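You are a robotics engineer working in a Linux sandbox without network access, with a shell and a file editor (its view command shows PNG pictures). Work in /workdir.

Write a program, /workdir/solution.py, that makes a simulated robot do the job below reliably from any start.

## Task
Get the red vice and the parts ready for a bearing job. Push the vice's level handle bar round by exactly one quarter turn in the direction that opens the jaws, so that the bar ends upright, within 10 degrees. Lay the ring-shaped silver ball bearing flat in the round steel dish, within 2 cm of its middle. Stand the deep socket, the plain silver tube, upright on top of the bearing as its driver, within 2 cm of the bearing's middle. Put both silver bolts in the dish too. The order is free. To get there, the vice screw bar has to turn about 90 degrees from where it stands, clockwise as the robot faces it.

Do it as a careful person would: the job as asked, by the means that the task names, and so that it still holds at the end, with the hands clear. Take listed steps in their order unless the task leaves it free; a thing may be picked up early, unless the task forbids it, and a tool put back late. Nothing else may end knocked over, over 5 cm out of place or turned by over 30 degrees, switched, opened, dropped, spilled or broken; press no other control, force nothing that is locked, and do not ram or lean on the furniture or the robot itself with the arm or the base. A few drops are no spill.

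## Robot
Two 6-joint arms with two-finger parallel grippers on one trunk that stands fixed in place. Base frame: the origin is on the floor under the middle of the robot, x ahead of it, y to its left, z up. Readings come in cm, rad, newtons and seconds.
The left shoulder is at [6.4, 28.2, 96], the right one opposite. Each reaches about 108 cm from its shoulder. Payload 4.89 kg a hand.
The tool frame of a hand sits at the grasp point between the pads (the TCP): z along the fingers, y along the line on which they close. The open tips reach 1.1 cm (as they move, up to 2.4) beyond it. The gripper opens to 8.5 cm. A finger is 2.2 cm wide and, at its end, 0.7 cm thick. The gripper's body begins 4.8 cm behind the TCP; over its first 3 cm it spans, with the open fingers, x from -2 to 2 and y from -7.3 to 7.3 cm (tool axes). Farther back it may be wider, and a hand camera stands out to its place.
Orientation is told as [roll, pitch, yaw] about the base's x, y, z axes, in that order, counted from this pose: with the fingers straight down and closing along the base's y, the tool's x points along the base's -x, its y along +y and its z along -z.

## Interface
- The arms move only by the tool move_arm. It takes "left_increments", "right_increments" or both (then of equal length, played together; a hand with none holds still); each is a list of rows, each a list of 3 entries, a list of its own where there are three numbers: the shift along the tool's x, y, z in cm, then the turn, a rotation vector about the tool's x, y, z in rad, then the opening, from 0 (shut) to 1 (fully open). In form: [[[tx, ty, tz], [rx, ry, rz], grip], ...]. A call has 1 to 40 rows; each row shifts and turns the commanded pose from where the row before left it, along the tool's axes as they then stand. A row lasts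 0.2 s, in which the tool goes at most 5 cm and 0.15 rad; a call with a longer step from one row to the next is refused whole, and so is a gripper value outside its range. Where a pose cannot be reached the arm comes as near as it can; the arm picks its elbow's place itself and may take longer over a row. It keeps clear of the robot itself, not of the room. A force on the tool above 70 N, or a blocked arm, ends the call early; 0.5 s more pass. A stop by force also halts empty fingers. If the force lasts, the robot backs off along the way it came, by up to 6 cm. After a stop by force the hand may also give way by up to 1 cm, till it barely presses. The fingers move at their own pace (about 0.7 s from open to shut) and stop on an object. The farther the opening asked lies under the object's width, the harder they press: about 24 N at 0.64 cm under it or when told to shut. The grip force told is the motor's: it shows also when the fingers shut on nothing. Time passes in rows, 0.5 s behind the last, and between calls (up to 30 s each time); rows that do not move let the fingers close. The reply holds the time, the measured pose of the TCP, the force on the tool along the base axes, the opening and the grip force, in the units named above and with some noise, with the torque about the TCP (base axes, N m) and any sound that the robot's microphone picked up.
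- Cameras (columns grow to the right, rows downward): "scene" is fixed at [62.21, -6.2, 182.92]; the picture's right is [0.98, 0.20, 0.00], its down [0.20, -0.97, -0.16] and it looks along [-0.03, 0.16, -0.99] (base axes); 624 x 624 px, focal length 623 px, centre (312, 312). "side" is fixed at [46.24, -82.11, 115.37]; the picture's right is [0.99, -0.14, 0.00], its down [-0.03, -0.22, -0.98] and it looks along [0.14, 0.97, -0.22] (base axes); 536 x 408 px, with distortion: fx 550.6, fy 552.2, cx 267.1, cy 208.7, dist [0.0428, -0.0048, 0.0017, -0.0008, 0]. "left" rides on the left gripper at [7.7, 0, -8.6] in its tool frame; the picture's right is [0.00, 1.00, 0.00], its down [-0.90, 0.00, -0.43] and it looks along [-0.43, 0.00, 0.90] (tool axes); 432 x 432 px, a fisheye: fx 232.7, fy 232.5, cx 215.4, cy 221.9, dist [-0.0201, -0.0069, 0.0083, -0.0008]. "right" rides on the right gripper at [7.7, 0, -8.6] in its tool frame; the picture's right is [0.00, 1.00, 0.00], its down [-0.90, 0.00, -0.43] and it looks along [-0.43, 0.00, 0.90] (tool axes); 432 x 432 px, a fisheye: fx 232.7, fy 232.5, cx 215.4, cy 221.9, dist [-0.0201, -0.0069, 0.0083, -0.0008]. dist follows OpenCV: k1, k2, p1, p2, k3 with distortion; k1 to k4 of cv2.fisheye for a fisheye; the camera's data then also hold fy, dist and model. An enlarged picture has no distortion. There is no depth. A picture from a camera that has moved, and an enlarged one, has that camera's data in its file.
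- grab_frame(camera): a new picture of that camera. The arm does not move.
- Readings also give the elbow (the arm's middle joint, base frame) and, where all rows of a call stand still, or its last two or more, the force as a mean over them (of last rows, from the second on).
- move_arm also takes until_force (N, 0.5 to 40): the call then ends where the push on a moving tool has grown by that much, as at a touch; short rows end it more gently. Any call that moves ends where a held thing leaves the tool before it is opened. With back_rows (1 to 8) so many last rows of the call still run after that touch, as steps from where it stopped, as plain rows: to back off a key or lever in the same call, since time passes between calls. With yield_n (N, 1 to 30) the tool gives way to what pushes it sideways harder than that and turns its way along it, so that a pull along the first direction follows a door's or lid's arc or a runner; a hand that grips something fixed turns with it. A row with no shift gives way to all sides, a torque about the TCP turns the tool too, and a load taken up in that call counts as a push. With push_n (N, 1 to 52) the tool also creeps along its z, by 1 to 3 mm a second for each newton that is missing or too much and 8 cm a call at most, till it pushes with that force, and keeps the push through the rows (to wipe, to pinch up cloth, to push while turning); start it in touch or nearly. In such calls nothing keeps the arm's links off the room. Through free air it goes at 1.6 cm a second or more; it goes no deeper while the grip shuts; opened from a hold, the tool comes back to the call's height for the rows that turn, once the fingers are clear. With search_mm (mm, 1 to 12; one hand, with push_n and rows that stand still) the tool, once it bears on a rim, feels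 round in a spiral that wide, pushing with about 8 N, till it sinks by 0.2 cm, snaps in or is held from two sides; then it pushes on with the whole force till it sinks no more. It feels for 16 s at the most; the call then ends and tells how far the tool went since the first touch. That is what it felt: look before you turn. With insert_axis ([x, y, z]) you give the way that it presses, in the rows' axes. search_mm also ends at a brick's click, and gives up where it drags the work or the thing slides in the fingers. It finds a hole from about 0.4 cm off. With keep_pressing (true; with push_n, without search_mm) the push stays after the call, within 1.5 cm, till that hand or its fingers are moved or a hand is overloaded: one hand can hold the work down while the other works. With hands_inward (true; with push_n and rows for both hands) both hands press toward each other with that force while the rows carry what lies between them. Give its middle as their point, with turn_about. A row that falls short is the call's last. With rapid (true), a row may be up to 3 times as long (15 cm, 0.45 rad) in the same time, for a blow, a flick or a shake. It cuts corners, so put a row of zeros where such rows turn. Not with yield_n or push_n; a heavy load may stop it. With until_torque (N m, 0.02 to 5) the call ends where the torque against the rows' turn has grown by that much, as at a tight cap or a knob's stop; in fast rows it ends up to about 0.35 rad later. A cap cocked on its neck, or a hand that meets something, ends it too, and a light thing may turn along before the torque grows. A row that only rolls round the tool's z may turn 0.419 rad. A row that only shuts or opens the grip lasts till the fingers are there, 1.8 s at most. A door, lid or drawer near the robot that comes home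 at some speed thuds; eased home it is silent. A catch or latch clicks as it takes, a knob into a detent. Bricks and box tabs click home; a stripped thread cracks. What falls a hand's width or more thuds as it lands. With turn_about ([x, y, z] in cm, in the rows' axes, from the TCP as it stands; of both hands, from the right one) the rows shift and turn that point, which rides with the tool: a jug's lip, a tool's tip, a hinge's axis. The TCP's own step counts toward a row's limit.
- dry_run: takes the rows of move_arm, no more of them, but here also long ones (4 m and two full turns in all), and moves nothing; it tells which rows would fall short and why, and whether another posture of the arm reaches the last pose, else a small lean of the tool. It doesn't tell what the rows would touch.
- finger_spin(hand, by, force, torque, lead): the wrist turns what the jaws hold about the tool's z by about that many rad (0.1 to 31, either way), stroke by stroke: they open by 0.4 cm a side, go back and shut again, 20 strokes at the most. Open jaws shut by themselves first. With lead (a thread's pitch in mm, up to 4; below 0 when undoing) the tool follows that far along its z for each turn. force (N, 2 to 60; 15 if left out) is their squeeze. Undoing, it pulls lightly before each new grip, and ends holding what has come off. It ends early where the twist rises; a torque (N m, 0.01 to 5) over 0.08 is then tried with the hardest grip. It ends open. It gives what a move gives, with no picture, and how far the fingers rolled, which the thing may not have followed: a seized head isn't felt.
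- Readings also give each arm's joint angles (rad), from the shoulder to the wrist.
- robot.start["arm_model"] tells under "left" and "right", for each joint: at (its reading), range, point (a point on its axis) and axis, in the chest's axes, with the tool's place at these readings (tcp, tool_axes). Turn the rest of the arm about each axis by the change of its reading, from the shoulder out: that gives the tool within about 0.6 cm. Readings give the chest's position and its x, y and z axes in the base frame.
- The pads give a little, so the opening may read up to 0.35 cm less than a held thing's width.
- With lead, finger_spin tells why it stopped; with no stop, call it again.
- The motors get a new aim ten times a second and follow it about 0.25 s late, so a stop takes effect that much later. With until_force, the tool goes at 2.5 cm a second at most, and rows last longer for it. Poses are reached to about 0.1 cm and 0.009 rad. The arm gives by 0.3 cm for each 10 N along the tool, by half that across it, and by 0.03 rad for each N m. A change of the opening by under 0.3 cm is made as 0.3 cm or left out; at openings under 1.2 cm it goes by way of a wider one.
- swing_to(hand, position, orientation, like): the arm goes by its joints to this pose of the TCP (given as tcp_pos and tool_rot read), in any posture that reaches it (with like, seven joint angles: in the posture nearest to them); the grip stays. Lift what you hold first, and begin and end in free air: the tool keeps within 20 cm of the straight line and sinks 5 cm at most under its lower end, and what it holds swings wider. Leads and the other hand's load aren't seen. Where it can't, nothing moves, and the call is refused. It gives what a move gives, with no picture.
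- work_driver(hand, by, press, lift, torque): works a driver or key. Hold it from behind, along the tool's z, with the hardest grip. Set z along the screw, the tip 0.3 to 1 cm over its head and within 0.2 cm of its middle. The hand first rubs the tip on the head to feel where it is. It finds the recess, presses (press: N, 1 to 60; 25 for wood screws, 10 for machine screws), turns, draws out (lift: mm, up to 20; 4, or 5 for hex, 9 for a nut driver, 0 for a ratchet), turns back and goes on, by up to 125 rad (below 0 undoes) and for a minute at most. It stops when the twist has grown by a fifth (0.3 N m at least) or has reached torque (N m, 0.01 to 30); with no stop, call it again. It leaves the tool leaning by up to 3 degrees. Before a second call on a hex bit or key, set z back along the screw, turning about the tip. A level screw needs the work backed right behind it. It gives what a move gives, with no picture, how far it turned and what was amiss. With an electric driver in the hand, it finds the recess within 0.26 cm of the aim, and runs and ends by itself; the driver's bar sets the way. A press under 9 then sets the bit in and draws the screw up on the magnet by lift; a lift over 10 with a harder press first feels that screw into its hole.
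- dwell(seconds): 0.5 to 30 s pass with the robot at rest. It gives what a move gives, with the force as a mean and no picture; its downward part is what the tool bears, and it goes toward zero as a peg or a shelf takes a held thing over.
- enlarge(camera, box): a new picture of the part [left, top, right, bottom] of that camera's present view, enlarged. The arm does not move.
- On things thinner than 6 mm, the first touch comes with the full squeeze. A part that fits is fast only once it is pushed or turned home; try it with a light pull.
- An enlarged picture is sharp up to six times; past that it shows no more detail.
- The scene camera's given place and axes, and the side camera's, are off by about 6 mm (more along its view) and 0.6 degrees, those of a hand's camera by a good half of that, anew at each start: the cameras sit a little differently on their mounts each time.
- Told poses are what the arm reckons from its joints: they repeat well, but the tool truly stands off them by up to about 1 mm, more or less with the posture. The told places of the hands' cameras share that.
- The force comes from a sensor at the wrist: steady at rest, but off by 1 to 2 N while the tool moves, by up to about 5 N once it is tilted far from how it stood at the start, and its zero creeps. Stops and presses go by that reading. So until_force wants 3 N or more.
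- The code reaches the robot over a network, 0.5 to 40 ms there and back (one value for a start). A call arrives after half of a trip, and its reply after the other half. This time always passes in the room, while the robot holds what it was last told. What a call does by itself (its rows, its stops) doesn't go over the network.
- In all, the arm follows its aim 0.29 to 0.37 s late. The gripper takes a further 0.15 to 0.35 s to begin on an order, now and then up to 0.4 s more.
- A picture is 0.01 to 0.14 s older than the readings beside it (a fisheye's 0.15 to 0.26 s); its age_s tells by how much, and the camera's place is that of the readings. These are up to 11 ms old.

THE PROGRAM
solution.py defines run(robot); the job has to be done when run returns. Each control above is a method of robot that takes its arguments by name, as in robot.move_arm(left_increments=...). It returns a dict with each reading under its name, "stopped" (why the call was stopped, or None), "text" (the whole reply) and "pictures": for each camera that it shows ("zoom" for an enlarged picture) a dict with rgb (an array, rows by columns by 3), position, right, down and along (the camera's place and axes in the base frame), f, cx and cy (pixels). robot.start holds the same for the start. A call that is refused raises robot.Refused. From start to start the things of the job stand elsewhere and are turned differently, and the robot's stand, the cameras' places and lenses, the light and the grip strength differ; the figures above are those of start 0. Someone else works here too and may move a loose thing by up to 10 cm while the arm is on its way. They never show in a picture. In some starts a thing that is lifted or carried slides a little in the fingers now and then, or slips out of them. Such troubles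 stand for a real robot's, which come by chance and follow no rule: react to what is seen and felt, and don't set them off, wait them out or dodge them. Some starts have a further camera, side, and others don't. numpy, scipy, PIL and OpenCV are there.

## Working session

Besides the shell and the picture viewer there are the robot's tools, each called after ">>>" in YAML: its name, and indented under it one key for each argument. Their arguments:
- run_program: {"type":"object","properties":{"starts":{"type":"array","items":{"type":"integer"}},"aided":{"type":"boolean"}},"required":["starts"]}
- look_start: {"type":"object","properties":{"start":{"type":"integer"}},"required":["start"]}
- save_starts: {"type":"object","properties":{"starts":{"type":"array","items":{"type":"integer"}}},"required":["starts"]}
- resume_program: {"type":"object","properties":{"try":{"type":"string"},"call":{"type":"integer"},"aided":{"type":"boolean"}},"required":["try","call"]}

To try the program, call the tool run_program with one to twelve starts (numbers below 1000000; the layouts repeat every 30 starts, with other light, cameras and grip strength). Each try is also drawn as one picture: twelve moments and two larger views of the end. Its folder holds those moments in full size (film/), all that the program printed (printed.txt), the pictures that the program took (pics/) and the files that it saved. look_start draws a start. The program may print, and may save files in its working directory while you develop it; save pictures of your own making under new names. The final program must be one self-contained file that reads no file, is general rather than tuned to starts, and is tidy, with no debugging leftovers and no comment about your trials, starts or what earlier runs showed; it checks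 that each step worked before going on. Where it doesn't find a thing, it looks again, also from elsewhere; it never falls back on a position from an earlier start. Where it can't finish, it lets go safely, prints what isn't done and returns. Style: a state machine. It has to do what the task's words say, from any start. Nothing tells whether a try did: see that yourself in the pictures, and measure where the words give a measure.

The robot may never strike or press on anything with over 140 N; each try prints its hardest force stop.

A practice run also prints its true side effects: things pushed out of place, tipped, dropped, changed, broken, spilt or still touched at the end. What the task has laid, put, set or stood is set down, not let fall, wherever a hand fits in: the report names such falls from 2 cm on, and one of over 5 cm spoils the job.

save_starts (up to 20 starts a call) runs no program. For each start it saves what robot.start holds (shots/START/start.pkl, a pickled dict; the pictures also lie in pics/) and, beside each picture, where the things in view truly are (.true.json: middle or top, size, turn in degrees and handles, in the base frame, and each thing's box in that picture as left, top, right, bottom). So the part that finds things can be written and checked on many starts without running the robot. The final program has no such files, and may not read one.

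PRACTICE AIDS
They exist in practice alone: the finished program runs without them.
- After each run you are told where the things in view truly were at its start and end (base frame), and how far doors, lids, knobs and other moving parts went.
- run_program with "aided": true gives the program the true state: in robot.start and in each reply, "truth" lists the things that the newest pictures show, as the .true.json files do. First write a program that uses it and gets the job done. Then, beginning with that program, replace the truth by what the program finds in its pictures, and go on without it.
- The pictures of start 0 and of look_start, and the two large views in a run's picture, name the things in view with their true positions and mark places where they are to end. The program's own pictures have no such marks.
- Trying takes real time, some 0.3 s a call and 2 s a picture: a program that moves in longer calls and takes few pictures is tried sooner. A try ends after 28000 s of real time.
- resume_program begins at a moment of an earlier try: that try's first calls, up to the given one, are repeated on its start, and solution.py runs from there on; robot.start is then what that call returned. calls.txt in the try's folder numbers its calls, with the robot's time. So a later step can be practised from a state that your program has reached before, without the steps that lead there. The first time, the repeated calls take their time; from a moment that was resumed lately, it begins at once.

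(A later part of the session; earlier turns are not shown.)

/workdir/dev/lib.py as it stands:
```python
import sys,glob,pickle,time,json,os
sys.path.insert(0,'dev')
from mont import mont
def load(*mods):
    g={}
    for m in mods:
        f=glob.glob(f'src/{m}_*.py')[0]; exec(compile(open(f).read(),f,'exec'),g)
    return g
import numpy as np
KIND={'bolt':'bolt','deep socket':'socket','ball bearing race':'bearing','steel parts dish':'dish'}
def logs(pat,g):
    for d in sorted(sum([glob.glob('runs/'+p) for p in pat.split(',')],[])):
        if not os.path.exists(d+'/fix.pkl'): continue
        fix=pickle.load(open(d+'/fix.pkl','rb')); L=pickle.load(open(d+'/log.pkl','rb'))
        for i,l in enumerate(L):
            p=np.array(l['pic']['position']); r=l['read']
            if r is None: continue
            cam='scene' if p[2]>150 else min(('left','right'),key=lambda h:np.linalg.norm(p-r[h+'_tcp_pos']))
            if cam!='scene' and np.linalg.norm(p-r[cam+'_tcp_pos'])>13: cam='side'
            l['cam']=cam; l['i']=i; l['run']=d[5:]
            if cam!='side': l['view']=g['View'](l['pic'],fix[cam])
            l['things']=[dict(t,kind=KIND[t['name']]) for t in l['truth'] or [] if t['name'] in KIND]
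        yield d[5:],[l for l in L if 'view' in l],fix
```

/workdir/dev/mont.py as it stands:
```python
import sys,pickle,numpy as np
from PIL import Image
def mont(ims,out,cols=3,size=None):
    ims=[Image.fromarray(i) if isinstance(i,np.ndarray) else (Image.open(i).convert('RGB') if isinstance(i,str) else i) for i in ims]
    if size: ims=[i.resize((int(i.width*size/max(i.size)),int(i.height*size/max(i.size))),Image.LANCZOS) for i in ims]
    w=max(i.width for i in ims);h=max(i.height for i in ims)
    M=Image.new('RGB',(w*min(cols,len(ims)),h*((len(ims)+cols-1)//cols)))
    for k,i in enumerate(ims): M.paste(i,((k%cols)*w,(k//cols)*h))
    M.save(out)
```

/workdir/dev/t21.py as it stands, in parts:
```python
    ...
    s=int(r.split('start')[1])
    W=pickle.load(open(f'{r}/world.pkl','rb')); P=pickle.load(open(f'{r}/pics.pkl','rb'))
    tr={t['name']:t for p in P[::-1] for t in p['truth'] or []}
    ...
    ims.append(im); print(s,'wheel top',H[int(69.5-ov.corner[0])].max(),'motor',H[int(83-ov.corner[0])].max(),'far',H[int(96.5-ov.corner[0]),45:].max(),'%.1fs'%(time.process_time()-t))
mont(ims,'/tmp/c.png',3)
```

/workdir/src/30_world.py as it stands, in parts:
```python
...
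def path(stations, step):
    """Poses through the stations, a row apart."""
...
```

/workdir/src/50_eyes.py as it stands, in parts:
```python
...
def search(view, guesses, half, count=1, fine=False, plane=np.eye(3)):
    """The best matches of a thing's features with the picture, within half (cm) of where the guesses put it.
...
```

>>> run_program:
  starts: [60,62,63,64,67,68,69,72]
  aided: true

```text
start 60: the program ran to its end; ended at 415 s after 222 calls; force stops 0; side effects: spark socket tipped; spark socket was dropped, not set down; picture: runs/015_start60/film.png
truly, at the start (base frame, cm): vice screw bar middle [55.0, 12.0, 84.6], turned to 0.0 degrees (shut 0.0, open 200.0); ball bearing race middle [68.1, -7.2, 80.6], turned 40.0 degrees; steel parts dish middle [83.2, 12.7, 82.1], turned 3.0 degrees; deep socket middle [67.8, -16.7, 83.0], turned -99.0 degrees; bolt middle [83.9, -11.2, 80.9], turned 125.0 degrees; bolt middle [90.3, -2.1, 80.9], turned 108.0 degrees; bench grinder plug middle [64.9, 29.5, 88.5], turned 90.0 degrees; vice jaw middle [62.5, 12.0, 87.0], slid to 0.0 (shut 0.0, open 8.0); bench grinder cord middle [71.3, 33.9, 81.2]
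truly, at the end (base frame, cm): vice screw bar middle [54.8, 12.0, 84.6], turned to 89.7 degrees (shut 0.0, open 200.0); ball bearing race middle [83.4, 12.8, 82.0], turned 87.0 degrees; steel parts dish middle [83.2, 12.7, 82.1], turned 3.0 degrees; deep socket middle [79.8, 13.3, 82.6], turned 24.0 degrees; bolt middle [86.5, 14.4, 82.0], turned 122.0 degrees; bolt middle [79.0, 10.4, 82.3], turned 116.0 degrees; bench grinder plug middle [64.9, 29.5, 88.5], turned 90.0 degrees; bench grinder wheels middle [83.0, 50.0, 92.5], turned to 0.0 degrees (shut 0.0, open 180.0); bench grinder cord middle [71.3, 33.9, 81.2]; vice jaw middle [62.3, 12.0, 87.0], slid to 0.15 (shut 0.0, open 8.0)
truly, parts that move: vice screw bar turns from 0 (shut) to 200 (open) degrees: 0 at the start, 0 to 89.7 on the way, 89.7 at the end; vice jaw slides from 0 (shut) to 80 (open) mm: 0 at the start, 0 to 1.5 on the way, 1.5 at the end; bench grinder wheels turns from 0 (shut) to 180 (open) degrees: 0 at the start, 0 to 0 on the way, 0 at the end; shop scale tare button slides from 0 (shut) to 2 (open) mm: -0 at the start, -0 to -0 on the way, -0 at the end
Not done: the socket upright on the bearing.

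start 62: the program ran to its end; ended at 545 s after 278 calls; force stops 0; side effects: bolt was let fall 3 cm into its place; picture: runs/015_start62/film.png
truly, at the start (base frame, cm): vice screw bar middle [55.0, 12.0, 84.6], turned to 0.0 degrees (shut 0.0, open 200.0); ball bearing race middle [83.1, 4.5, 80.6], turned 122.0 degrees; steel parts dish middle [90.8, 24.6, 82.1], turned -41.0 degrees; deep socket middle [63.1, -8.2, 83.0], turned -48.0 degrees; bolt middle [85.7, -20.1, 80.9], turned -172.0 degrees; bolt middle [91.4, -26.0, 80.9], turned 47.0 degrees; bench grinder plug middle [64.9, 29.5, 88.5], turned 90.0 degrees; vice jaw middle [62.5, 12.0, 87.0], slid to 0.0 (shut 0.0, open 8.0); bench grinder cord middle [71.3, 33.9, 81.2]; bench grinder wheels middle [83.0, 50.0, 92.5], turned to 0.0 degrees (shut 0.0, open 180.0)
truly, at the end (base frame, cm): vice screw bar middle [54.8, 12.0, 84.6], turned to 91.3 degrees (shut 0.0, open 200.0); ball bearing race middle [91.0, 24.5, 82.0], turned 109.0 degrees; steel parts dish middle [90.8, 24.6, 82.1], turned -41.0 degrees; deep socket middle [91.0, 24.5, 85.6], turned -77.0 degrees; bolt middle [92.8, 21.8, 82.3], turned -127.0 degrees; bolt middle [87.9, 27.5, 82.0], turned 48.0 degrees; bench grinder plug middle [64.9, 29.5, 88.5], turned 90.0 degrees; bench grinder cord middle [71.3, 33.9, 81.2]; bench grinder wheels middle [83.0, 50.0, 92.5], turned to 0.0 degrees (shut 0.0, open 180.0); vice jaw middle [62.3, 12.0, 87.0], slid to 0.15 (shut 0.0, open 8.0)
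truly, parts that move: vice screw bar turns from 0 (shut) to 200 (open) degrees: 0 at the start, 0 to 91.3 on the way, 91.3 at the end; vice jaw slides from 0 (shut) to 80 (open) mm: 0 at the start, 0 to 1.5 on the way, 1.5 at the end; bench grinder wheels turns from 0 (shut) to 180 (open) degrees: 0 at the start, 0 to 0 on the way, 0 at the end; shop scale tare button slides from 0 (shut) to 2 (open) mm: -0 at the start, -0 to -0 on the way, -0 at the end
The job is done.

start 63: the program ran to its end; ended at 309 s after 160 calls; force stops 0; side effects: spark socket tipped; spark socket was dropped, not set down; picture: runs/015_start63/film.png
truly, at the start (base frame, cm): vice screw bar middle [55.0, 7.0, 84.6], turned to 0.0 degrees (shut 0.0, open 200.0); ball bearing race middle [73.1, -31.2, 80.6], turned -21.0 degrees; steel parts dish middle [89.5, 21.0, 82.1], turned 107.0 degrees; deep socket middle [82.7, -26.6, 83.0], turned -86.0 degrees; bolt middle [82.9, -9.5, 80.9], turned 36.0 degrees; bolt middle [72.6, -11.3, 80.9], turned 65.0 degrees; vice jaw middle [62.5, 7.0, 87.0], slid to 0.0 (shut 0.0, open 8.0); bench grinder plug middle [64.8, 24.5, 88.5], turned 90.0 degrees; bench grinder cord middle [71.3, 28.9, 81.2]
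truly, at the end (base frame, cm): vice screw bar middle [54.8, 7.0, 84.6], turned to 90.2 degrees (shut 0.0, open 200.0); ball bearing race middle [89.5, 21.0, 82.0], turned 54.0 degrees; steel parts dish middle [89.5, 21.0, 82.1], turned 107.0 degrees; deep socket middle [92.2, 18.4, 82.6], turned -72.0 degrees; bolt middle [86.2, 19.4, 82.3], turned -62.0 degrees; bolt middle [92.8, 23.3, 82.3], turned 104.0 degrees; bench grinder plug middle [64.8, 24.5, 88.5], turned 90.0 degrees; bench grinder wheels middle [83.0, 45.0, 92.5], turned to 0.0 degrees (shut 0.0, open 180.0); bench grinder cord middle [71.3, 28.9, 81.2]
truly, parts that move: vice screw bar turns from 0 (shut) to 200 (open) degrees: 0 at the start, 0 to 90.2 on the way, 90.2 at the end; vice jaw slides from 0 (shut) to 80 (open) mm: 0 at the start, 0 to 1.5 on the way, 1.5 at the end; bench grinder wheels turns from 0 (shut) to 180 (open) degrees: 0 at the start, 0 to 0 on the way, 0 at the end; shop scale tare button slides from 0 (shut) to 2 (open) mm: -0 at the start, -0 to -0 on the way, -0 at the end
Not done: the socket upright on the bearing.

start 64: the program ran to its end; ended at 952 s after 515 calls; force stops 0; side effects: spark socket tipped; spark socket was dropped, not set down; picture: runs/015_start64/film.png
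truly, at the start (base frame, cm): vice screw bar middle [55.0, 7.0, 84.6], turned to 0.0 degrees (shut 0.0, open 200.0); ball bearing race middle [85.5, -28.9, 80.6], turned -19.0 degrees; steel parts dish middle [86.1, 5.1, 82.1], turned 101.0 degrees; deep socket middle [84.4, -15.2, 83.0], turned 89.0 degrees; bolt middle [94.7, -16.5, 80.9], turned -39.0 degrees; bolt middle [67.4, -5.0, 80.9], turned -45.0 degrees; bench grinder plug middle [64.8, 24.5, 88.5], turned 90.0 degrees; vice jaw middle [62.5, 7.0, 87.0], slid to 0.0 (shut 0.0, open 8.0); bench grinder cord middle [71.3, 28.9, 81.2]; bench grinder wheels middle [83.0, 45.0, 92.5], turned to 0.0 degrees (shut 0.0, open 180.0)
truly, at the end (base frame, cm): vice screw bar middle [54.8, 7.0, 84.6], turned to 90.5 degrees (shut 0.0, open 200.0); ball bearing race middle [86.1, 5.0, 82.0], turned 56.0 degrees; steel parts dish middle [86.1, 5.1, 82.1], turned 101.0 degrees; deep socket middle [85.3, 8.9, 84.6], turned 15.0 degrees; bolt middle [84.9, 8.4, 82.3], turned 16.0 degrees; bolt middle [87.1, 1.5, 82.3], turned 15.0 degrees; bench grinder plug middle [64.8, 24.5, 88.5], turned 90.0 degrees; bench grinder wheels middle [83.0, 45.0, 92.5], turned to 0.0 degrees (shut 0.0, open 180.0); bench grinder cord middle [71.3, 28.9, 81.2]
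truly, parts that move: vice screw bar turns from 0 (shut) to 200 (open) degrees: 0 at the start, 0 to 90.5 on the way, 90.5 at the end; vice jaw slides from 0 (shut) to 80 (open) mm: 0 at the start, 0 to 1.5 on the way, 1.5 at the end; bench grinder wheels turns from 0 (shut) to 180 (open) degrees: 0 at the start, 0 to 0 on the way, 0 at the end; shop scale tare button slides from 0 (shut) to 2 (open) mm: -0 at the start, -0 to -0 on the way, -0 at the end
Not done: both bolts in the dish; the socket upright on the bearing.

start 67: the program ran to its end; ended at 404 s after 201 calls; force stops 0; side effects: none; picture: runs/015_start67/film.png
truly, at the start (base frame, cm): vice screw bar middle [55.0, 12.0, 84.6], turned to 0.0 degrees (shut 0.0, open 200.0); ball bearing race middle [64.2, -22.5, 80.6], turned -81.0 degrees; steel parts dish middle [83.7, 5.0, 82.1], turned -75.0 degrees; deep socket middle [71.7, -15.8, 83.0], turned -73.0 degrees; bolt middle [71.0, -7.2, 80.9], turned 115.0 degrees; bolt middle [82.0, -17.9, 80.9], turned -81.0 degrees; vice jaw middle [62.5, 12.0, 87.0], slid to 0.0 (shut 0.0, open 8.0); bench grinder plug middle [64.9, 29.5, 88.5], turned 90.0 degrees; bench grinder cord middle [71.3, 33.9, 81.2]
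truly, at the end (base frame, cm): vice screw bar middle [54.8, 12.0, 84.6], turned to 90.9 degrees (shut 0.0, open 200.0); ball bearing race middle [83.7, 4.9, 82.0], turned -6.0 degrees; steel parts dish middle [83.7, 5.0, 82.1], turned -75.0 degrees; deep socket middle [83.7, 5.0, 85.6], turned -62.0 degrees; bolt middle [87.0, 6.8, 82.3], turned 120.0 degrees; bolt middle [81.0, 2.5, 82.3], turned -45.0 degrees; bench grinder plug middle [64.9, 29.5, 88.5], turned 90.0 degrees; bench grinder cord middle [71.3, 33.9, 81.2]; bench grinder wheels middle [83.0, 50.0, 92.5], turned to 0.0 degrees (shut 0.0, open 180.0); vice jaw middle [62.3, 12.0, 87.0], slid to 0.15 (shut 0.0, open 8.0)
truly, parts that move: vice screw bar turns from 0 (shut) to 200 (open) degrees: 0 at the start, 0 to 90.9 on the way, 90.9 at the end; vice jaw slides from 0 (shut) to 80 (open) mm: 0 at the start, 0 to 1.5 on the way, 1.5 at the end; bench grinder wheels turns from 0 (shut) to 180 (open) degrees: 0 at the start, 0 to 0 on the way, 0 at the end; shop scale tare button slides from 0 (shut) to 2 (open) mm: -0 at the start, -0 to -0 on the way, -0 at the end
The job is done.

start 68: the program ran to its end; ended at 1474 s after 948 calls; force stops 0; side effects: spark socket tipped; picture: runs/015_start68/film.png
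truly, at the start (base frame, cm): vice screw bar middle [55.0, 12.0, 84.6], turned to 0.0 degrees (shut 0.0, open 200.0); ball bearing race middle [77.0, -16.0, 80.6], turned -124.0 degrees; steel parts dish middle [86.1, 13.6, 82.1], turned -26.0 degrees; deep socket middle [71.3, 0.5, 83.0], turned -156.0 degrees; bolt middle [67.8, -6.6, 80.9], turned -46.0 degrees; bolt middle [75.8, -25.2, 80.9], turned -64.0 degrees; bench grinder plug middle [64.8, 29.5, 88.5], turned 90.0 degrees; vice jaw middle [62.5, 12.0, 87.0], slid to 0.0 (shut 0.0, open 8.0); bench grinder cord middle [71.3, 33.9, 81.2]; bench grinder wheels middle [83.0, 50.0, 92.5], turned to 0.0 degrees (shut 0.0, open 180.0)
truly, at the end (base frame, cm): vice screw bar middle [54.8, 12.0, 84.6], turned to 90.3 degrees (shut 0.0, open 200.0); ball bearing race middle [86.4, 14.1, 82.0], turned -49.0 degrees; steel parts dish middle [86.1, 13.6, 82.1], turned -26.0 degrees; deep socket middle [83.1, 11.0, 84.1], turned -167.0 degrees; bolt middle [83.3, 11.0, 82.3], turned -46.0 degrees; bolt middle [89.3, 15.4, 82.3], turned -58.0 degrees; bench grinder plug middle [64.8, 29.5, 88.5], turned 90.0 degrees; bench grinder cord middle [71.3, 33.9, 81.2]; bench grinder wheels middle [83.0, 50.0, 92.5], turned to 0.0 degrees (shut 0.0, open 180.0); vice jaw middle [62.3, 12.0, 87.0], slid to 0.15 (shut 0.0, open 8.0)
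truly, parts that move: vice screw bar turns from 0 (shut) to 200 (open) degrees: 0 at the start, 0 to 90.3 on the way, 90.3 at the end; vice jaw slides from 0 (shut) to 80 (open) mm: 0 at the start, 0 to 1.5 on the way, 1.5 at the end; bench grinder wheels turns from 0 (shut) to 180 (open) degrees: 0 at the start, 0 to 0 on the way, 0 at the end; shop scale tare button slides from 0 (shut) to 2 (open) mm: -0 at the start, -0 to -0 on the way, -0 at the end
Not done: both bolts in the dish; the socket upright on the bearing.

start 69: the program ran to its end; ended at 459 s after 320 calls; force stops 0; side effects: spark socket tipped; spark socket was dropped, not set down; picture: runs/015_start69/film.png
truly, at the start (base frame, cm): vice screw bar middle [55.0, 7.0, 84.6], turned to 0.0 degrees (shut 0.0, open 200.0); ball bearing race middle [89.4, -28.6, 80.6], turned -44.0 degrees; steel parts dish middle [84.7, 6.4, 82.1], turned -59.0 degrees; deep socket middle [84.1, -11.9, 83.0], turned 97.0 degrees; bolt middle [92.2, -10.2, 80.9], turned -157.0 degrees; bolt middle [78.4, -11.8, 80.9], turned 179.0 degrees; bench grinder plug middle [64.8, 24.5, 88.5], turned 90.0 degrees; vice jaw middle [62.5, 7.0, 87.0], slid to 0.0 (shut 0.0, open 8.0); bench grinder cord middle [71.3, 28.9, 81.2]
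truly, at the end (base frame, cm): vice screw bar middle [54.8, 7.0, 84.6], turned to 90.5 degrees (shut 0.0, open 200.0); ball bearing race middle [84.6, 6.5, 82.0], turned 32.0 degrees; steel parts dish middle [84.7, 6.4, 82.1], turned -59.0 degrees; deep socket middle [80.5, 4.7, 84.0], turned -168.0 degrees; bolt middle [85.8, 3.0, 82.3], turned -166.0 degrees; bolt middle [83.8, 10.1, 82.3], turned -165.0 degrees; bench grinder plug middle [64.8, 24.5, 88.5], turned 90.0 degrees; bench grinder wheels middle [83.0, 45.0, 92.5], turned to 0.0 degrees (shut 0.0, open 180.0); bench grinder cord middle [71.3, 28.9, 81.2]
truly, parts that move: vice screw bar turns from 0 (shut) to 200 (open) degrees: 0 at the start, 0 to 90.5 on the way, 90.5 at the end; vice jaw slides from 0 (shut) to 80 (open) mm: 0 at the start, 0 to 1.5 on the way, 1.5 at the end; bench grinder wheels turns from 0 (shut) to 180 (open) degrees: 0 at the start, 0 to 0 on the way, 0 at the end; shop scale tare button slides from 0 (shut) to 2 (open) mm: -0 at the start, -0 to -0 on the way, -0 at the end
Not done: the socket upright on the bearing.

start 72: the program ran to its end; ended at 251 s after 147 calls; force stops 0; side effects: none; picture: runs/015_start72/film.png
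truly, at the start (base frame, cm): vice screw bar middle [55.0, 17.0, 84.6], turned to 0.0 degrees (shut 0.0, open 200.0); ball bearing race middle [82.7, -0.5, 80.6], turned 178.0 degrees; steel parts dish middle [87.9, 26.2, 82.1], turned 113.0 degrees; deep socket middle [71.7, -22.6, 83.0], turned -142.0 degrees; bolt middle [71.0, 3.9, 80.9], turned 179.0 degrees; bolt middle [74.1, -10.0, 80.9], turned 145.0 degrees; vice jaw middle [62.5, 17.0, 87.0], slid to 0.0 (shut 0.0, open 8.0); bench grinder plug middle [64.9, 34.5, 88.5], turned 90.0 degrees; bench grinder cord middle [71.3, 38.9, 81.2]
truly, at the end (base frame, cm): vice screw bar middle [54.8, 17.0, 84.6], turned to 90.6 degrees (shut 0.0, open 200.0); ball bearing race middle [87.7, 24.8, 82.6], turned -104.0 degrees; steel parts dish middle [87.9, 26.2, 82.1], turned 113.0 degrees; deep socket middle [71.7, -22.6, 83.0], turned -142.0 degrees; bolt middle [86.3, 23.1, 82.3], turned 149.0 degrees; bolt middle [89.9, 29.4, 82.3], turned 149.0 degrees; bench grinder plug middle [64.9, 34.5, 88.5], turned 90.0 degrees; vice jaw middle [62.3, 17.0, 87.0], slid to 0.15 (shut 0.0, open 8.0); bench grinder cord middle [71.3, 38.9, 81.2]; bench grinder wheels middle [83.0, 55.0, 92.5], turned to 0.0 degrees (shut 0.0, open 180.0)
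truly, parts that move: vice screw bar turns from 0 (shut) to 200 (open) degrees: 0 at the start, 0 to 90.6 on the way, 90.6 at the end; vice jaw slides from 0 (shut) to 80 (open) mm: 0 at the start, 0 to 1.5 on the way, 1.5 at the end; bench grinder wheels turns from 0 (shut) to 180 (open) degrees: 0 at the start, 0 to 0 on the way, 0 at the end; shop scale tare button slides from 0 (shut) to 2 (open) mm: -0 at the start, -0 to -0 on the way, -0 at the end
The job is done.
```

```bash
cd /workdir; for s in 60 63 64 68 69 72 62 67; do echo "== $s"; grep -v '^      pic' runs/015_start$s/log.txt | sed -n '/DROP/,$p' | grep -E 'DROP|^survey|true|^choose|^approach>[sc]|^grasp>s' | sed -E 's/ \[[0-9]+ cpu [0-9]+\]//; s/ h0//g' | cut -c1-215 | head -n $([ $s = 64 -o $s = 68 ] && echo 8 || echo 5); done
cat > dev/dishpics.py <<'E'
import sys; sys.path.insert(0,'dev')
from lib import *
import cv2,re
g=load('00','10','30'); globals().update(g)
ims=[]
for r in sorted(glob.glob('runs/'+sys.argv[1])):
    P=pickle.load(open(f'{r}/pics.pkl','rb')); L=open(f'{r}/log.txt').read()
    if 'DROP' not in L: continue
    i=int(re.search(r'pic(\d+)',L[L.index('DROP'):]).group(1))+1
    p=P[i]; im=cv2.resize(p['pic']['rgb'],(320,320),interpolation=cv2.INTER_AREA); cv2.putText(im,r[-2:],(5,20),0,.7,(255,255,0),2); ims.append(im)
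mont(ims,'/tmp/c.png',4)
E
python dev/dishpics.py '015_*'
```

```text
== 60
    DROP [80.93, 8.58, 92.17]
      true g race[83.4, 12.8, 82.0] y87 t0 s dish[83.2, 12.7, 82.1] y3 t0 socket[79.8, 13.3, 82.6] y24 t91 bolt[86.5, 14.4, 82.0] y122 t119 bolt[79.0, 10.4, 82.3] y116 t0
survey>choose dish[83.09, 12.61] bearing[83.34, 12.71, 81.95] s0.75 bolt[86.34, 14.46, 82.2] h-59 s0.63 bolt[78.74, 10.41, 82.2] h-63 s0.63 socket~[79.69, 13.26, 82.6] h113 s0.71
choose>finish 
== 63
    DROP [88.92, 17.14, 91.91]
      true g race[89.5, 21.0, 82.0] y54 t0 s dish[89.5, 21.0, 82.1] y107 t0 socket[92.2, 18.4, 82.6] y-72 t90 bolt[86.2, 19.4, 82.3] y-62 t0 bolt[92.8, 23.3, 82.3] y104 t0
survey>choose dish[89.48, 21.02] bearing[89.48, 21.12, 81.99] s0.73 bolt[92.58, 23.47, 82.24] h-72 s0.46 bolt[86.13, 19.37, 82.24] h117 s0.44 socket~[92.13, 18.52, 82.64] h20 s0.63
choose>finish 
== 64
    DROP [86.06, 4.97, 90.7]
      true g race[86.1, 5.0, 82.0] y56 t0 s dish[86.1, 5.1, 82.1] y101 t0 socket[85.1, 9.2, 84.6] y62 t74 bolt[85.0, 8.5, 82.3] y16 t0 bolt[87.1, 1.5, 82.3] y15 t0
survey>choose dish[86.15, 5.03] bearing[86.15, 4.93, 81.98] s0.73 bolt[87.15, 1.58, 82.23] h-163 s0.47 socket~[85.4, 9.33, 82.63] h103 s0.52 bolt[75.97, 30.39, 80.83] h-100 s0.39
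choose>approach right socket~[85.4, 9.33, 82.63] h103 s0.52 bench [85.84, 7.39, 84.18, 0.0, -0.61, 1.8] open 4.2 -> [72.31, -11.94, 84.96, 0.0, 0.96, -0.52] cost 1.8
approach>choose socket~[85.4, 9.33, 82.63] h103 s0.52 | truth g race[86.1, 5.0, 82.0] y56 t0 s dish[86.1, 5.1, 82.1] y101 t0 socket[85.1, 9.2, 84.6] y62 t74 bolt[85.0, 8.5, 82.3] y16 t0 bolt[87.1, 1.5, 82.3] y15 t0
choose>approach left socket~[84.95, 10.23, 82.63] h106 s0.45 bench [85.3, 8.56, 84.32, 0.07, 0.17, -1.29] open 4.2 -> [86.46, 21.21, 82.92, 0.07, 0.17, -1.8] cost 3.4
approach>choose socket~[84.95, 10.23, 82.63] h106 s0.45 | truth g race[86.1, 5.0, 82.0] y56 t0 s dish[86.1, 5.1, 82.1] y101 t0 socket[85.1, 9.2, 84.6] y62 t74 bolt[85.0, 8.5, 82.3] y16 t0 bolt[87.1, 1.5, 82.3] y15 t
choose>approach right socket~[85.35, 8.48, 82.63] h103 s0.65 bench [85.99, 6.24, 84.06, 0.0, -0.79, 1.85] open 4.2 -> [70.97, -11.73, 85.31, 0.0, 0.79, 1.57] cost 3.1
== 68
    DROP [84.67, 12.48, 90.78]
      true g race[86.2, 13.9, 82.0] y-49 t0 s dish[86.1, 13.6, 82.1] y-26 t0 socket[82.9, 10.8, 84.2] y-173 t65 bolt[83.3, 11.0, 82.3] y-45 t0 bolt[89.3, 15.4, 82.3] y-58 t0
survey>choose dish[86.15, 13.68] bearing[86.25, 13.98, 81.98] s0.61 bolt[89.2, 15.43, 82.23] h122 s0.62 bolt[75.95, 37.33, 80.83] h70 s0.29 socket[92.34, 25.37, 82.98] s0.54
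choose>approach left bolt[75.95, 37.33, 80.83] h70 s0.29 DISH [75.44, 36.88, 83.08, -0.14, -0.26, 1.22] open 2.7 -> [82.47, 11.97, 84.45, -0.21, -0.26, -0.79] cost 6.9
approach>survey bolt[75.95, 37.33, 80.83] h70 s0.29 | truth g race[86.2, 13.9, 82.0] y-49 t0 s dish[86.1, 13.6, 82.1] y-26 t0 socket[82.9, 10.8, 84.2] y-173 t65 bolt[83.3, 11.0, 82.3] y-45 t0 bolt[89.3, 15.4, 82.3] 
      true g race[86.2, 13.9, 82.0] y-49 t0 s dish[86.1, 13.6, 82.1] y-26 t0 socket[82.9, 10.8, 84.2] y-173 t65 bolt[83.3, 11.0, 82.3] y-45 t0 bolt[89.3, 15.4, 82.3] y-58 t0
survey>choose dish[86.15, 13.68] bearing[86.25, 13.98, 81.98] s0.59 bolt[89.2, 15.43, 82.23] h122 s0.62 bolt[75.95, 37.46, 80.83] h70 s0.30 socket[92.34, 25.37, 82.98] s0.55
choose>approach left bolt[75.95, 37.46, 80.83] h70 s0.30 DISH [76.34, 37.11, 83.08, 0.21, -0.09, 1.22] open 2.7 -> [82.74, 11.48, 84.52, 0.1, -0.09, 2.09] cost 7.2
== 69
    DROP [84.3, 2.59, 92.14]
      true g race[84.6, 6.5, 82.0] y32 t0 s dish[84.7, 6.4, 82.1] y-59 t0 socket[80.5, 4.7, 84.0] y-168 t61 bolt[85.8, 3.0, 82.3] y-166 t0 bolt[83.8, 10.1, 82.3] y-165 t0
survey>choose dish[84.61, 6.25] bearing[84.51, 6.4, 81.93] s0.83 bolt[85.56, 2.85, 82.18] h13 s0.52 bolt[83.66, 9.9, 82.18] h17 s0.51 socket[69.88, 14.96, 82.93] s0.56
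choose>approach left socket[69.88, 14.96, 82.93] s0.56 DISH [69.88, 15.31, 84.39, 0.0, -0.35, -1.57] open 4.2 -> [84.51, 6.75, 86.99, 0.0, -0.35, -1.57] cost 10.6
approach>survey socket[69.88, 14.96, 82.93] s0.56 | truth g race[84.6, 6.5, 82.0] y32 t0 s dish[84.7, 6.4, 82.1] y-59 t0 socket[80.5, 4.7, 84.0] y-168 t61 bolt[85.8, 3.0, 82.3] y-166 t0 bolt[83.8, 10.1, 82.3] y-165 
== 72
    DROP [87.56, 24.65, 85.86]
      true g race[87.7, 24.8, 82.6] y-104 t18 s dish[87.9, 26.2, 82.1] y113 t0 socket[71.7, -22.6, 83.0] y-142 t0 bolt[86.3, 23.1, 82.3] y149 t0 bolt[89.9, 29.4, 82.3] y149 t0
survey>choose dish[87.9, 26.23] socket[87.8, 23.93, 84.33] s0.51 bolt[86.1, 23.03, 82.18] h-30 s0.53 bolt[89.65, 29.38, 82.18] h-30 s0.50 bearing[88.2, 25.03, 81.93] s0.55
choose>finish 
== 62
    DROP [93.46, 22.95, 85.84]
      true g race[83.1, 4.5, 80.6] y122 t0 s dish[90.8, 24.6, 82.1] y-41 t0 socket[63.1, -8.2, 83.0] y-48 t0 bolt[92.8, 21.8, 82.3] y-127 t0 bolt[91.4, -26.0, 80.9] y47 t0
survey>choose dish[90.65, 24.63] bolt[92.55, 21.88, 82.23] h53 s0.49 socket[62.96, -8.13, 82.98] s0.72 bolt[91.15, -25.71, 80.83] h-130 s0.56 bearing[82.95, 4.55, 80.58] s0.81
choose>approach right bolt[91.15, -25.71, 80.83] h-130 s0.56 bench [91.15, -25.71, 82.63, 0.0, 0.0, 0.87] open 2.7 -> [72.41, -12.56, 82.63, 0.0, 0.0, -0.69] cost 0.9
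      true g race[83.1, 4.5, 80.6] y122 t0 s dish[90.8, 24.6, 82.1] y-41 t0 socket[63.1, -8.2, 83.0] y-48 t0 bolt[92.8, 21.8, 82.3] y-127 t0 bolt[72.4, -12.5, 80.9] y-41 t0
== 67
    DROP [83.21, 3.84, 90.68]
      true g race[83.7, 4.9, 82.0] y-6 t0 s dish[83.7, 5.0, 82.1] y-75 t0 socket[83.9, 3.3, 85.6] y-63 t0 bolt[87.0, 6.8, 82.3] y120 t0 bolt[81.0, 2.5, 82.3] y-45 t0
survey>choose dish[83.73, 4.83] bearing[83.79, 4.79, 81.99] s0.46 socket[83.79, 3.04, 85.59] s0.78 bolt[81.03, 2.33, 82.24] h133 s0.62 bolt[86.98, 6.68, 82.24] h126 s0.47
choose>approach left socket[83.79, 3.04, 85.59] s0.78 DISH [83.79, 3.04, 87.19, 0.0, 0.0, -0.52] open 4.2 -> [83.79, 4.79, 87.19, 0.0, 0.0, -0.52] cost 0.0
      true g race[83.7, 4.9, 82.0] y-6 t0 s dish[83.7, 5.0, 82.1] y-75 t0 socket[83.7, 5.0, 85.6] y-62 t0 bolt[87.0, 6.8, 82.3] y120 t0 bolt[81.0, 2.5, 82.3] y-45 t0
```

View /tmp/c.png

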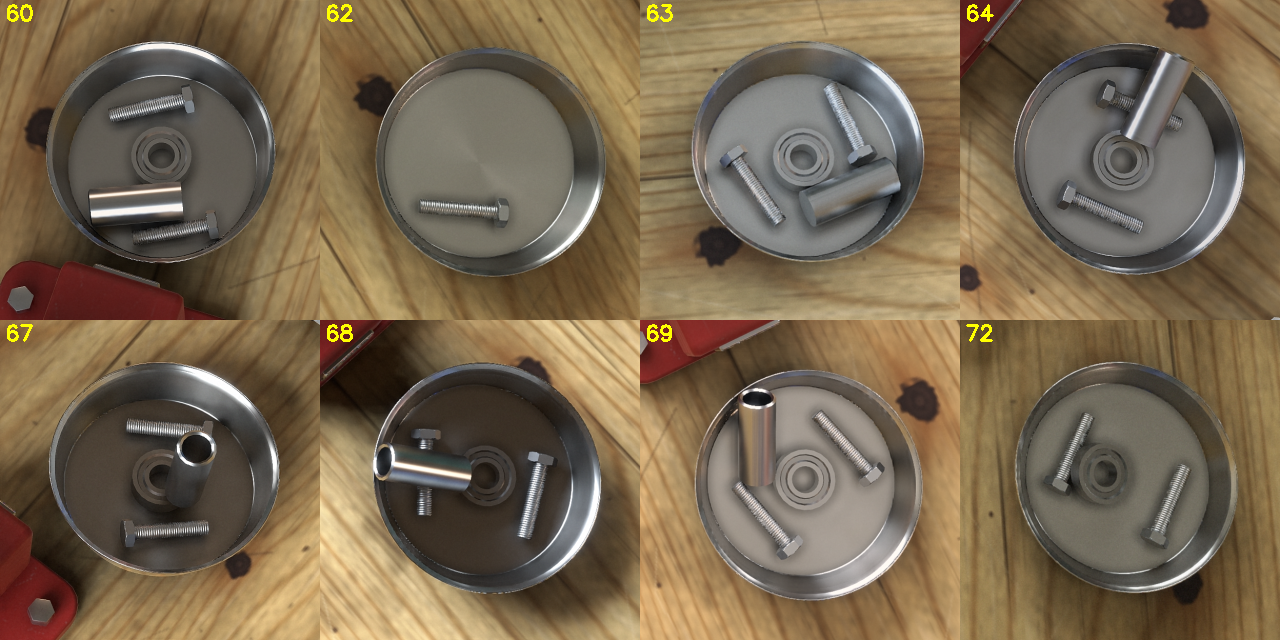

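```bash
cd /workdir; wc -l src/*.py; cat src/00_head.py src/10_camera.py
```

```text
  104 src/00_head.py
  120 src/10_camera.py
  343 src/30_world.py
  306 src/40_plan.py
  287 src/50_eyes.py
  381 src/60_job.py
 1541 total
"""Get the vice and the parts ready for a bearing job.

A state machine (class Job) calibrates the cameras on the bench's grain, pushes the vice's bar
round and then moves one part at a time, looking at the whole bench again after each, until the
pictures show the job done.

Units are cm, rad and N. A pose is [x, y, z, roll, pitch, yaw] of a TCP in the base frame.
"""
from collections import Counter
from dataclasses import dataclass, field, replace
from functools import lru_cache
from itertools import product

import cv2
import numpy as np
from scipy import ndimage
from scipy.optimize import least_squares
from scipy.spatial import KDTree
from scipy.spatial.transform import Rotation

# Sizes of the things of the job.
BEARING_RADIUS, BEARING_HEIGHT = 2.0, 1.2
SOCKET_RADIUS, SOCKET_LENGTH = 1.25, 6.0
BOLT_LENGTH, SHANK_RADIUS, HEAD_RADIUS, HEAD_LENGTH, BOLT_AXIS_HEIGHT = 5.8, 0.5, 0.98, 0.7, 0.85
DISH_RADIUS, DISH_HEIGHT, DISH_FLOOR_RADIUS, DISH_FLOOR_HEIGHT = 7.6, 4.2, 6.3, 1.4
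BAR_HALF_LENGTH, BAR_RADIUS, BAR_HEIGHT, HUB_RADIUS = 7.6, 0.45, 4.6, 1.3
# The vice as blocks from the middle of its bar: (from, to) along the screw, half width, top above the bench.
VICE_BLOCKS = [(6.5, 19.3, 7.6, 1.6), (15.0, 17.6, 7.3, 2.4), (10.0, 19.8, 4.1, 7.4), (4.4, 10.0, 7.4, 11.7),
               (1.7, 12.5, 4.1, 11.7), (-1.4, 1.7, 1.4, 13.0)]
CLUTTER_HEIGHTS = (9.5, 14.5)  # least and most that is assumed of other things; only the grinder stands higher
GRINDER_HEIGHT = 22.5
WANTED = {"bolt": 2, "bearing": 1, "socket": 1}

FULL_OPENING = 8.5
WIDEST_ANGLE = 1.05  # off its axis that a camera is used
UP = np.array([0.0, 0.0, 1.0])


# ---------------------------------------------------------------------------------------------
# Geometry

def axes_of(poses):
    """The tool's x, y and z axes (columns) at one pose or many."""
    angles = np.asarray(poses, float)[..., 3:]
    return Rotation.from_euler("xyz", angles).as_matrix() @ np.diag([-1.0, 1.0, -1.0])


def level(heading):
    """The level unit vector(s) with this heading."""
    return np.stack([np.cos(heading), np.sin(heading), np.zeros_like(heading, float)], -1)


def heading_of(vector):
    return np.arctan2(vector[..., 1], vector[..., 0])


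def wrapped(angle):
    return (angle + np.pi) % (2 * np.pi) - np.pi


def apart(a, b):
    """Distance in the plane of the bench."""
    return np.linalg.norm(np.asarray(a)[..., :2] - np.asarray(b)[..., :2], axis=-1)


def moved(pose, shift):
    return np.asarray(pose, float) + np.r_[shift, 0, 0, 0]


def combinations(*choices):
    """Every combination of the choices, as one array for each."""
    return np.array(list(product(*choices)), float).T


def unit(vector):
    return vector / (np.linalg.norm(vector) + 1e-9)


def ring(centre, axis, radius, towards=None, spread=np.pi):
    """A circle as rows [point, tangent], or its arc that spreads so far to either side of a direction."""
    first = np.linalg.svd(axis[None])[2][1] if towards is None else unit(towards - (towards @ axis) * axis)
    second = np.cross(axis, first)
    turn = np.linspace(-spread, spread, 4 + int(20 * spread * radius))[:, None]
    return np.c_[centre + radius * (np.cos(turn) * first + np.sin(turn) * second),
                 np.cos(turn) * second - np.sin(turn) * first]


def line(start, end):
    """A straight line as rows [point, tangent]."""
    points = np.linspace(start, end, 2 + int(10 * np.linalg.norm(end - start)))
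    return np.c_[points, np.tile(unit(end - start), (len(points), 1))]


def flanks(start, end, radius, eye):
    """The two straight edges of a cylinder's outline."""
    side = radius * unit(np.cross(end - start, eye - start))
    return np.r_[line(start + side, end + side), line(start - side, end - side)]


def rims(start, end, radius, eye):
    """What the eye sees of the circles at a cylinder's ends."""
    axis = unit(end - start)
    return np.concatenate([ring(centre, axis, radius, eye - centre, np.pi if (eye - centre) @ outward > 0 else np.pi / 2)
                           for centre, outward in ((start, -axis), (end, axis))])


# ---------------------------------------------------------------------------------------------
# Cameras

class View:
    """A picture and its camera. The fix (shift, rotation vector) corrects the camera's told place."""

    def __init__(self, picture, fix=np.zeros(6), blind=None):
        self.picture, self.rgb = picture, picture["rgb"]
        self.usable = np.pad(np.ones(np.subtract(self.rgb.shape[:2], 4), bool), 2)
        if blind is not None:
            self.usable &= ~blind
        told = np.array([picture["right"], picture["down"], picture["along"]], float)
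        self.position = picture["position"] + fix[:3] @ told
        self.axes = Rotation.from_rotvec(fix[3:]).as_matrix().T @ told

    def pixels(self, points):
        """Column and row of each point; far outside the picture if it is not in front of the camera."""
        picture = self.picture
        x, y, z = np.moveaxis((points - self.position) @ self.axes.T, -1, 0)
        off_axis = np.arctan2(np.hypot(x, y), z)
        if picture.get("model") == "fisheye":
            scale = off_axis * np.polyval([*picture["dist"][::-1], 1], off_axis ** 2) / (np.hypot(x, y) + 1e-9)
        else:
            scale = 1 / np.maximum(z, 1e-3)
        pixels = np.stack([picture["f"] * scale * x + picture["cx"],
                           picture.get("fy", picture["f"]) * scale * y + picture["cy"]], -1) - 0.5
        return np.where(off_axis[..., None] < WIDEST_ANGLE, pixels, -1e4)

    def shows(self, points, mask=True):
        """Which points are in the picture, and within the mask if there is one."""
        pixels = np.clip(np.round(self.pixels(points)).astype(int), 0, np.array(self.usable.shape[::-1]) - 1)
        return (self.usable & mask)[pixels[..., 1], pixels[..., 0]]

    def sharpness(self, point):
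        """Pixels to a cm at this point."""
        return self.picture["f"] / np.linalg.norm(point - self.position)

    def on_plane(self, points, origin, normal=UP):
        """Where the rays through the points meet a plane."""
        rays = points - self.position
        return self.position + rays * (((origin - self.position) @ normal) / (rays @ normal))[..., None]

    def colours(self, points, scale):
        """The picture at a grid of points, smoothed to suit that many points to a cm."""
        blur = 0.4 * self.sharpness(points.mean((0, 1))) / scale
        image = self.rgb.astype(np.float32)
        if blur > 0.5:
            image = cv2.GaussianBlur(image, (0, 0), blur)
        return cv2.remap(image, self.pixels(points).astype(np.float32), None, cv2.INTER_LINEAR,
                         borderMode=cv2.BORDER_REPLICATE)


def grid_round(centre, half, scale, plane=np.eye(3)):
    """A grid of points round the centre; its columns go along the plane's first axis, its rows along the second."""
    columns, rows = np.round(np.broadcast_to(half, 2) * scale)
    return centre + np.stack(np.meshgrid(np.arange(-columns, columns + 1), np.arange(-rows, rows + 1)), -1) @ plane[:2] / scale


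def grain_features(view, centre, half):
    """Marks in the bench's grain: their places, their rays in the camera's axes and their descriptors."""
    scale = 8
    grid = grid_round(centre, half, scale)
    grey = np.log(view.colours(grid, 2 * scale).sum(2) + 10)
    grain = cv2.GaussianBlur(grey, (0, 0), 1) - cv2.GaussianBlur(grey, (0, 0), 12)
    grain = np.clip(128 + 500 * grain, 0, 255).astype(np.uint8)
    sift = cv2.SIFT_create(contrastThreshold=0.02)
    found = sift.detect(grain, cv2.erode(view.shows(grid).astype(np.uint8), np.ones((9, 9))))
    marks, descriptors = sift.compute(grain, [cv2.KeyPoint(*mark.pt, mark.size, 0, mark.response, mark.octave)
                                              for mark in {mark.pt: mark for mark in found}.values()])
    places = grid[0, 0] + np.array([[*mark.pt, 0.25] for mark in marks]).reshape(-1, 3) / scale - 0.25 / scale
    return places, (places - view.position) @ view.axes.T, descriptors


class Calibration:
    """The cameras' fixes and the bench's height that make pictures from many places agree on its grain."""
    CAMERAS = ("left", "right", "scene")
    SPREAD = np.repeat([0.3, 0.005, 0.3, 0.005, 0.6, 0.01], 3)  # of the fixes

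    def __init__(self, shots, centre, half):
        self.shots, self.pairs = shots, []
        self.values = np.r_[np.zeros(18), centre[2]]
        features = [grain_features(View(picture), centre, half) for _, picture in shots]
        for i, j in zip(*np.triu_indices(len(shots), 1)):
            (places, rays, marks), (other_places, other_rays, other_marks) = features[i], features[j]
            if shots[i][0] == shots[j][0] == "scene" or min(len(places), len(other_places)) < 5:
                continue
            matches = [(a.queryIdx, a.trainIdx) for a, b in cv2.BFMatcher().knnMatch(marks, other_marks, 2)
                       if a.distance < 0.7 * b.distance and apart(places[a.queryIdx], other_places[a.trainIdx]) < 6]
            if matches:
                first, second = np.transpose(matches)
                self.pairs.append((i, j, rays[first], other_rays[second]))

    @property
    def height(self):
        return self.values[18]

    def fix(self, camera):
        return self.values[6 * self.CAMERAS.index(camera):][:6]

    def places(self, values):
        """Where each mark lies according to the first and to the second picture that shows it."""
        views = [View(picture, values[6 * self.CAMERAS.index(camera):][:6]) for camera, picture in self.shots]
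        return np.concatenate([[views[k].on_plane(views[k].position + rays @ views[k].axes, values[18] * UP)[:, :2]
                                for k, rays in ((i, first), (j, second))] for i, j, first, second in self.pairs], 1)

    def solve(self, height=None):
        """Fit the fixes, and the height unless it is given. Returns the marks on which the pictures agree."""
        def residuals(values, weights):
            gaps = np.subtract(*self.places(values)) * weights[:, None]
            return np.r_[gaps.ravel() / 0.2, values[:18] / self.SPREAD, 0 if height is None else 500 * (values[18] - height)]

        for tolerance in (2, 1, 0.5, 0.25, 0.12, 0.08, 0.08):
            weights = 1 / (1 + (apart(*self.places(self.values)) / tolerance) ** 2)
            self.values = least_squares(residuals, self.values, args=[weights], x_scale=np.r_[self.SPREAD, 1], max_nfev=2).x
        first, second = self.places(self.values)
        marks = first[apart(first, second) < 0.15]
        marks = marks[KDTree(marks).query_ball_point(marks, 3, return_length=True) > 5]
        return np.c_[marks, np.full(len(marks), self.height)]
```

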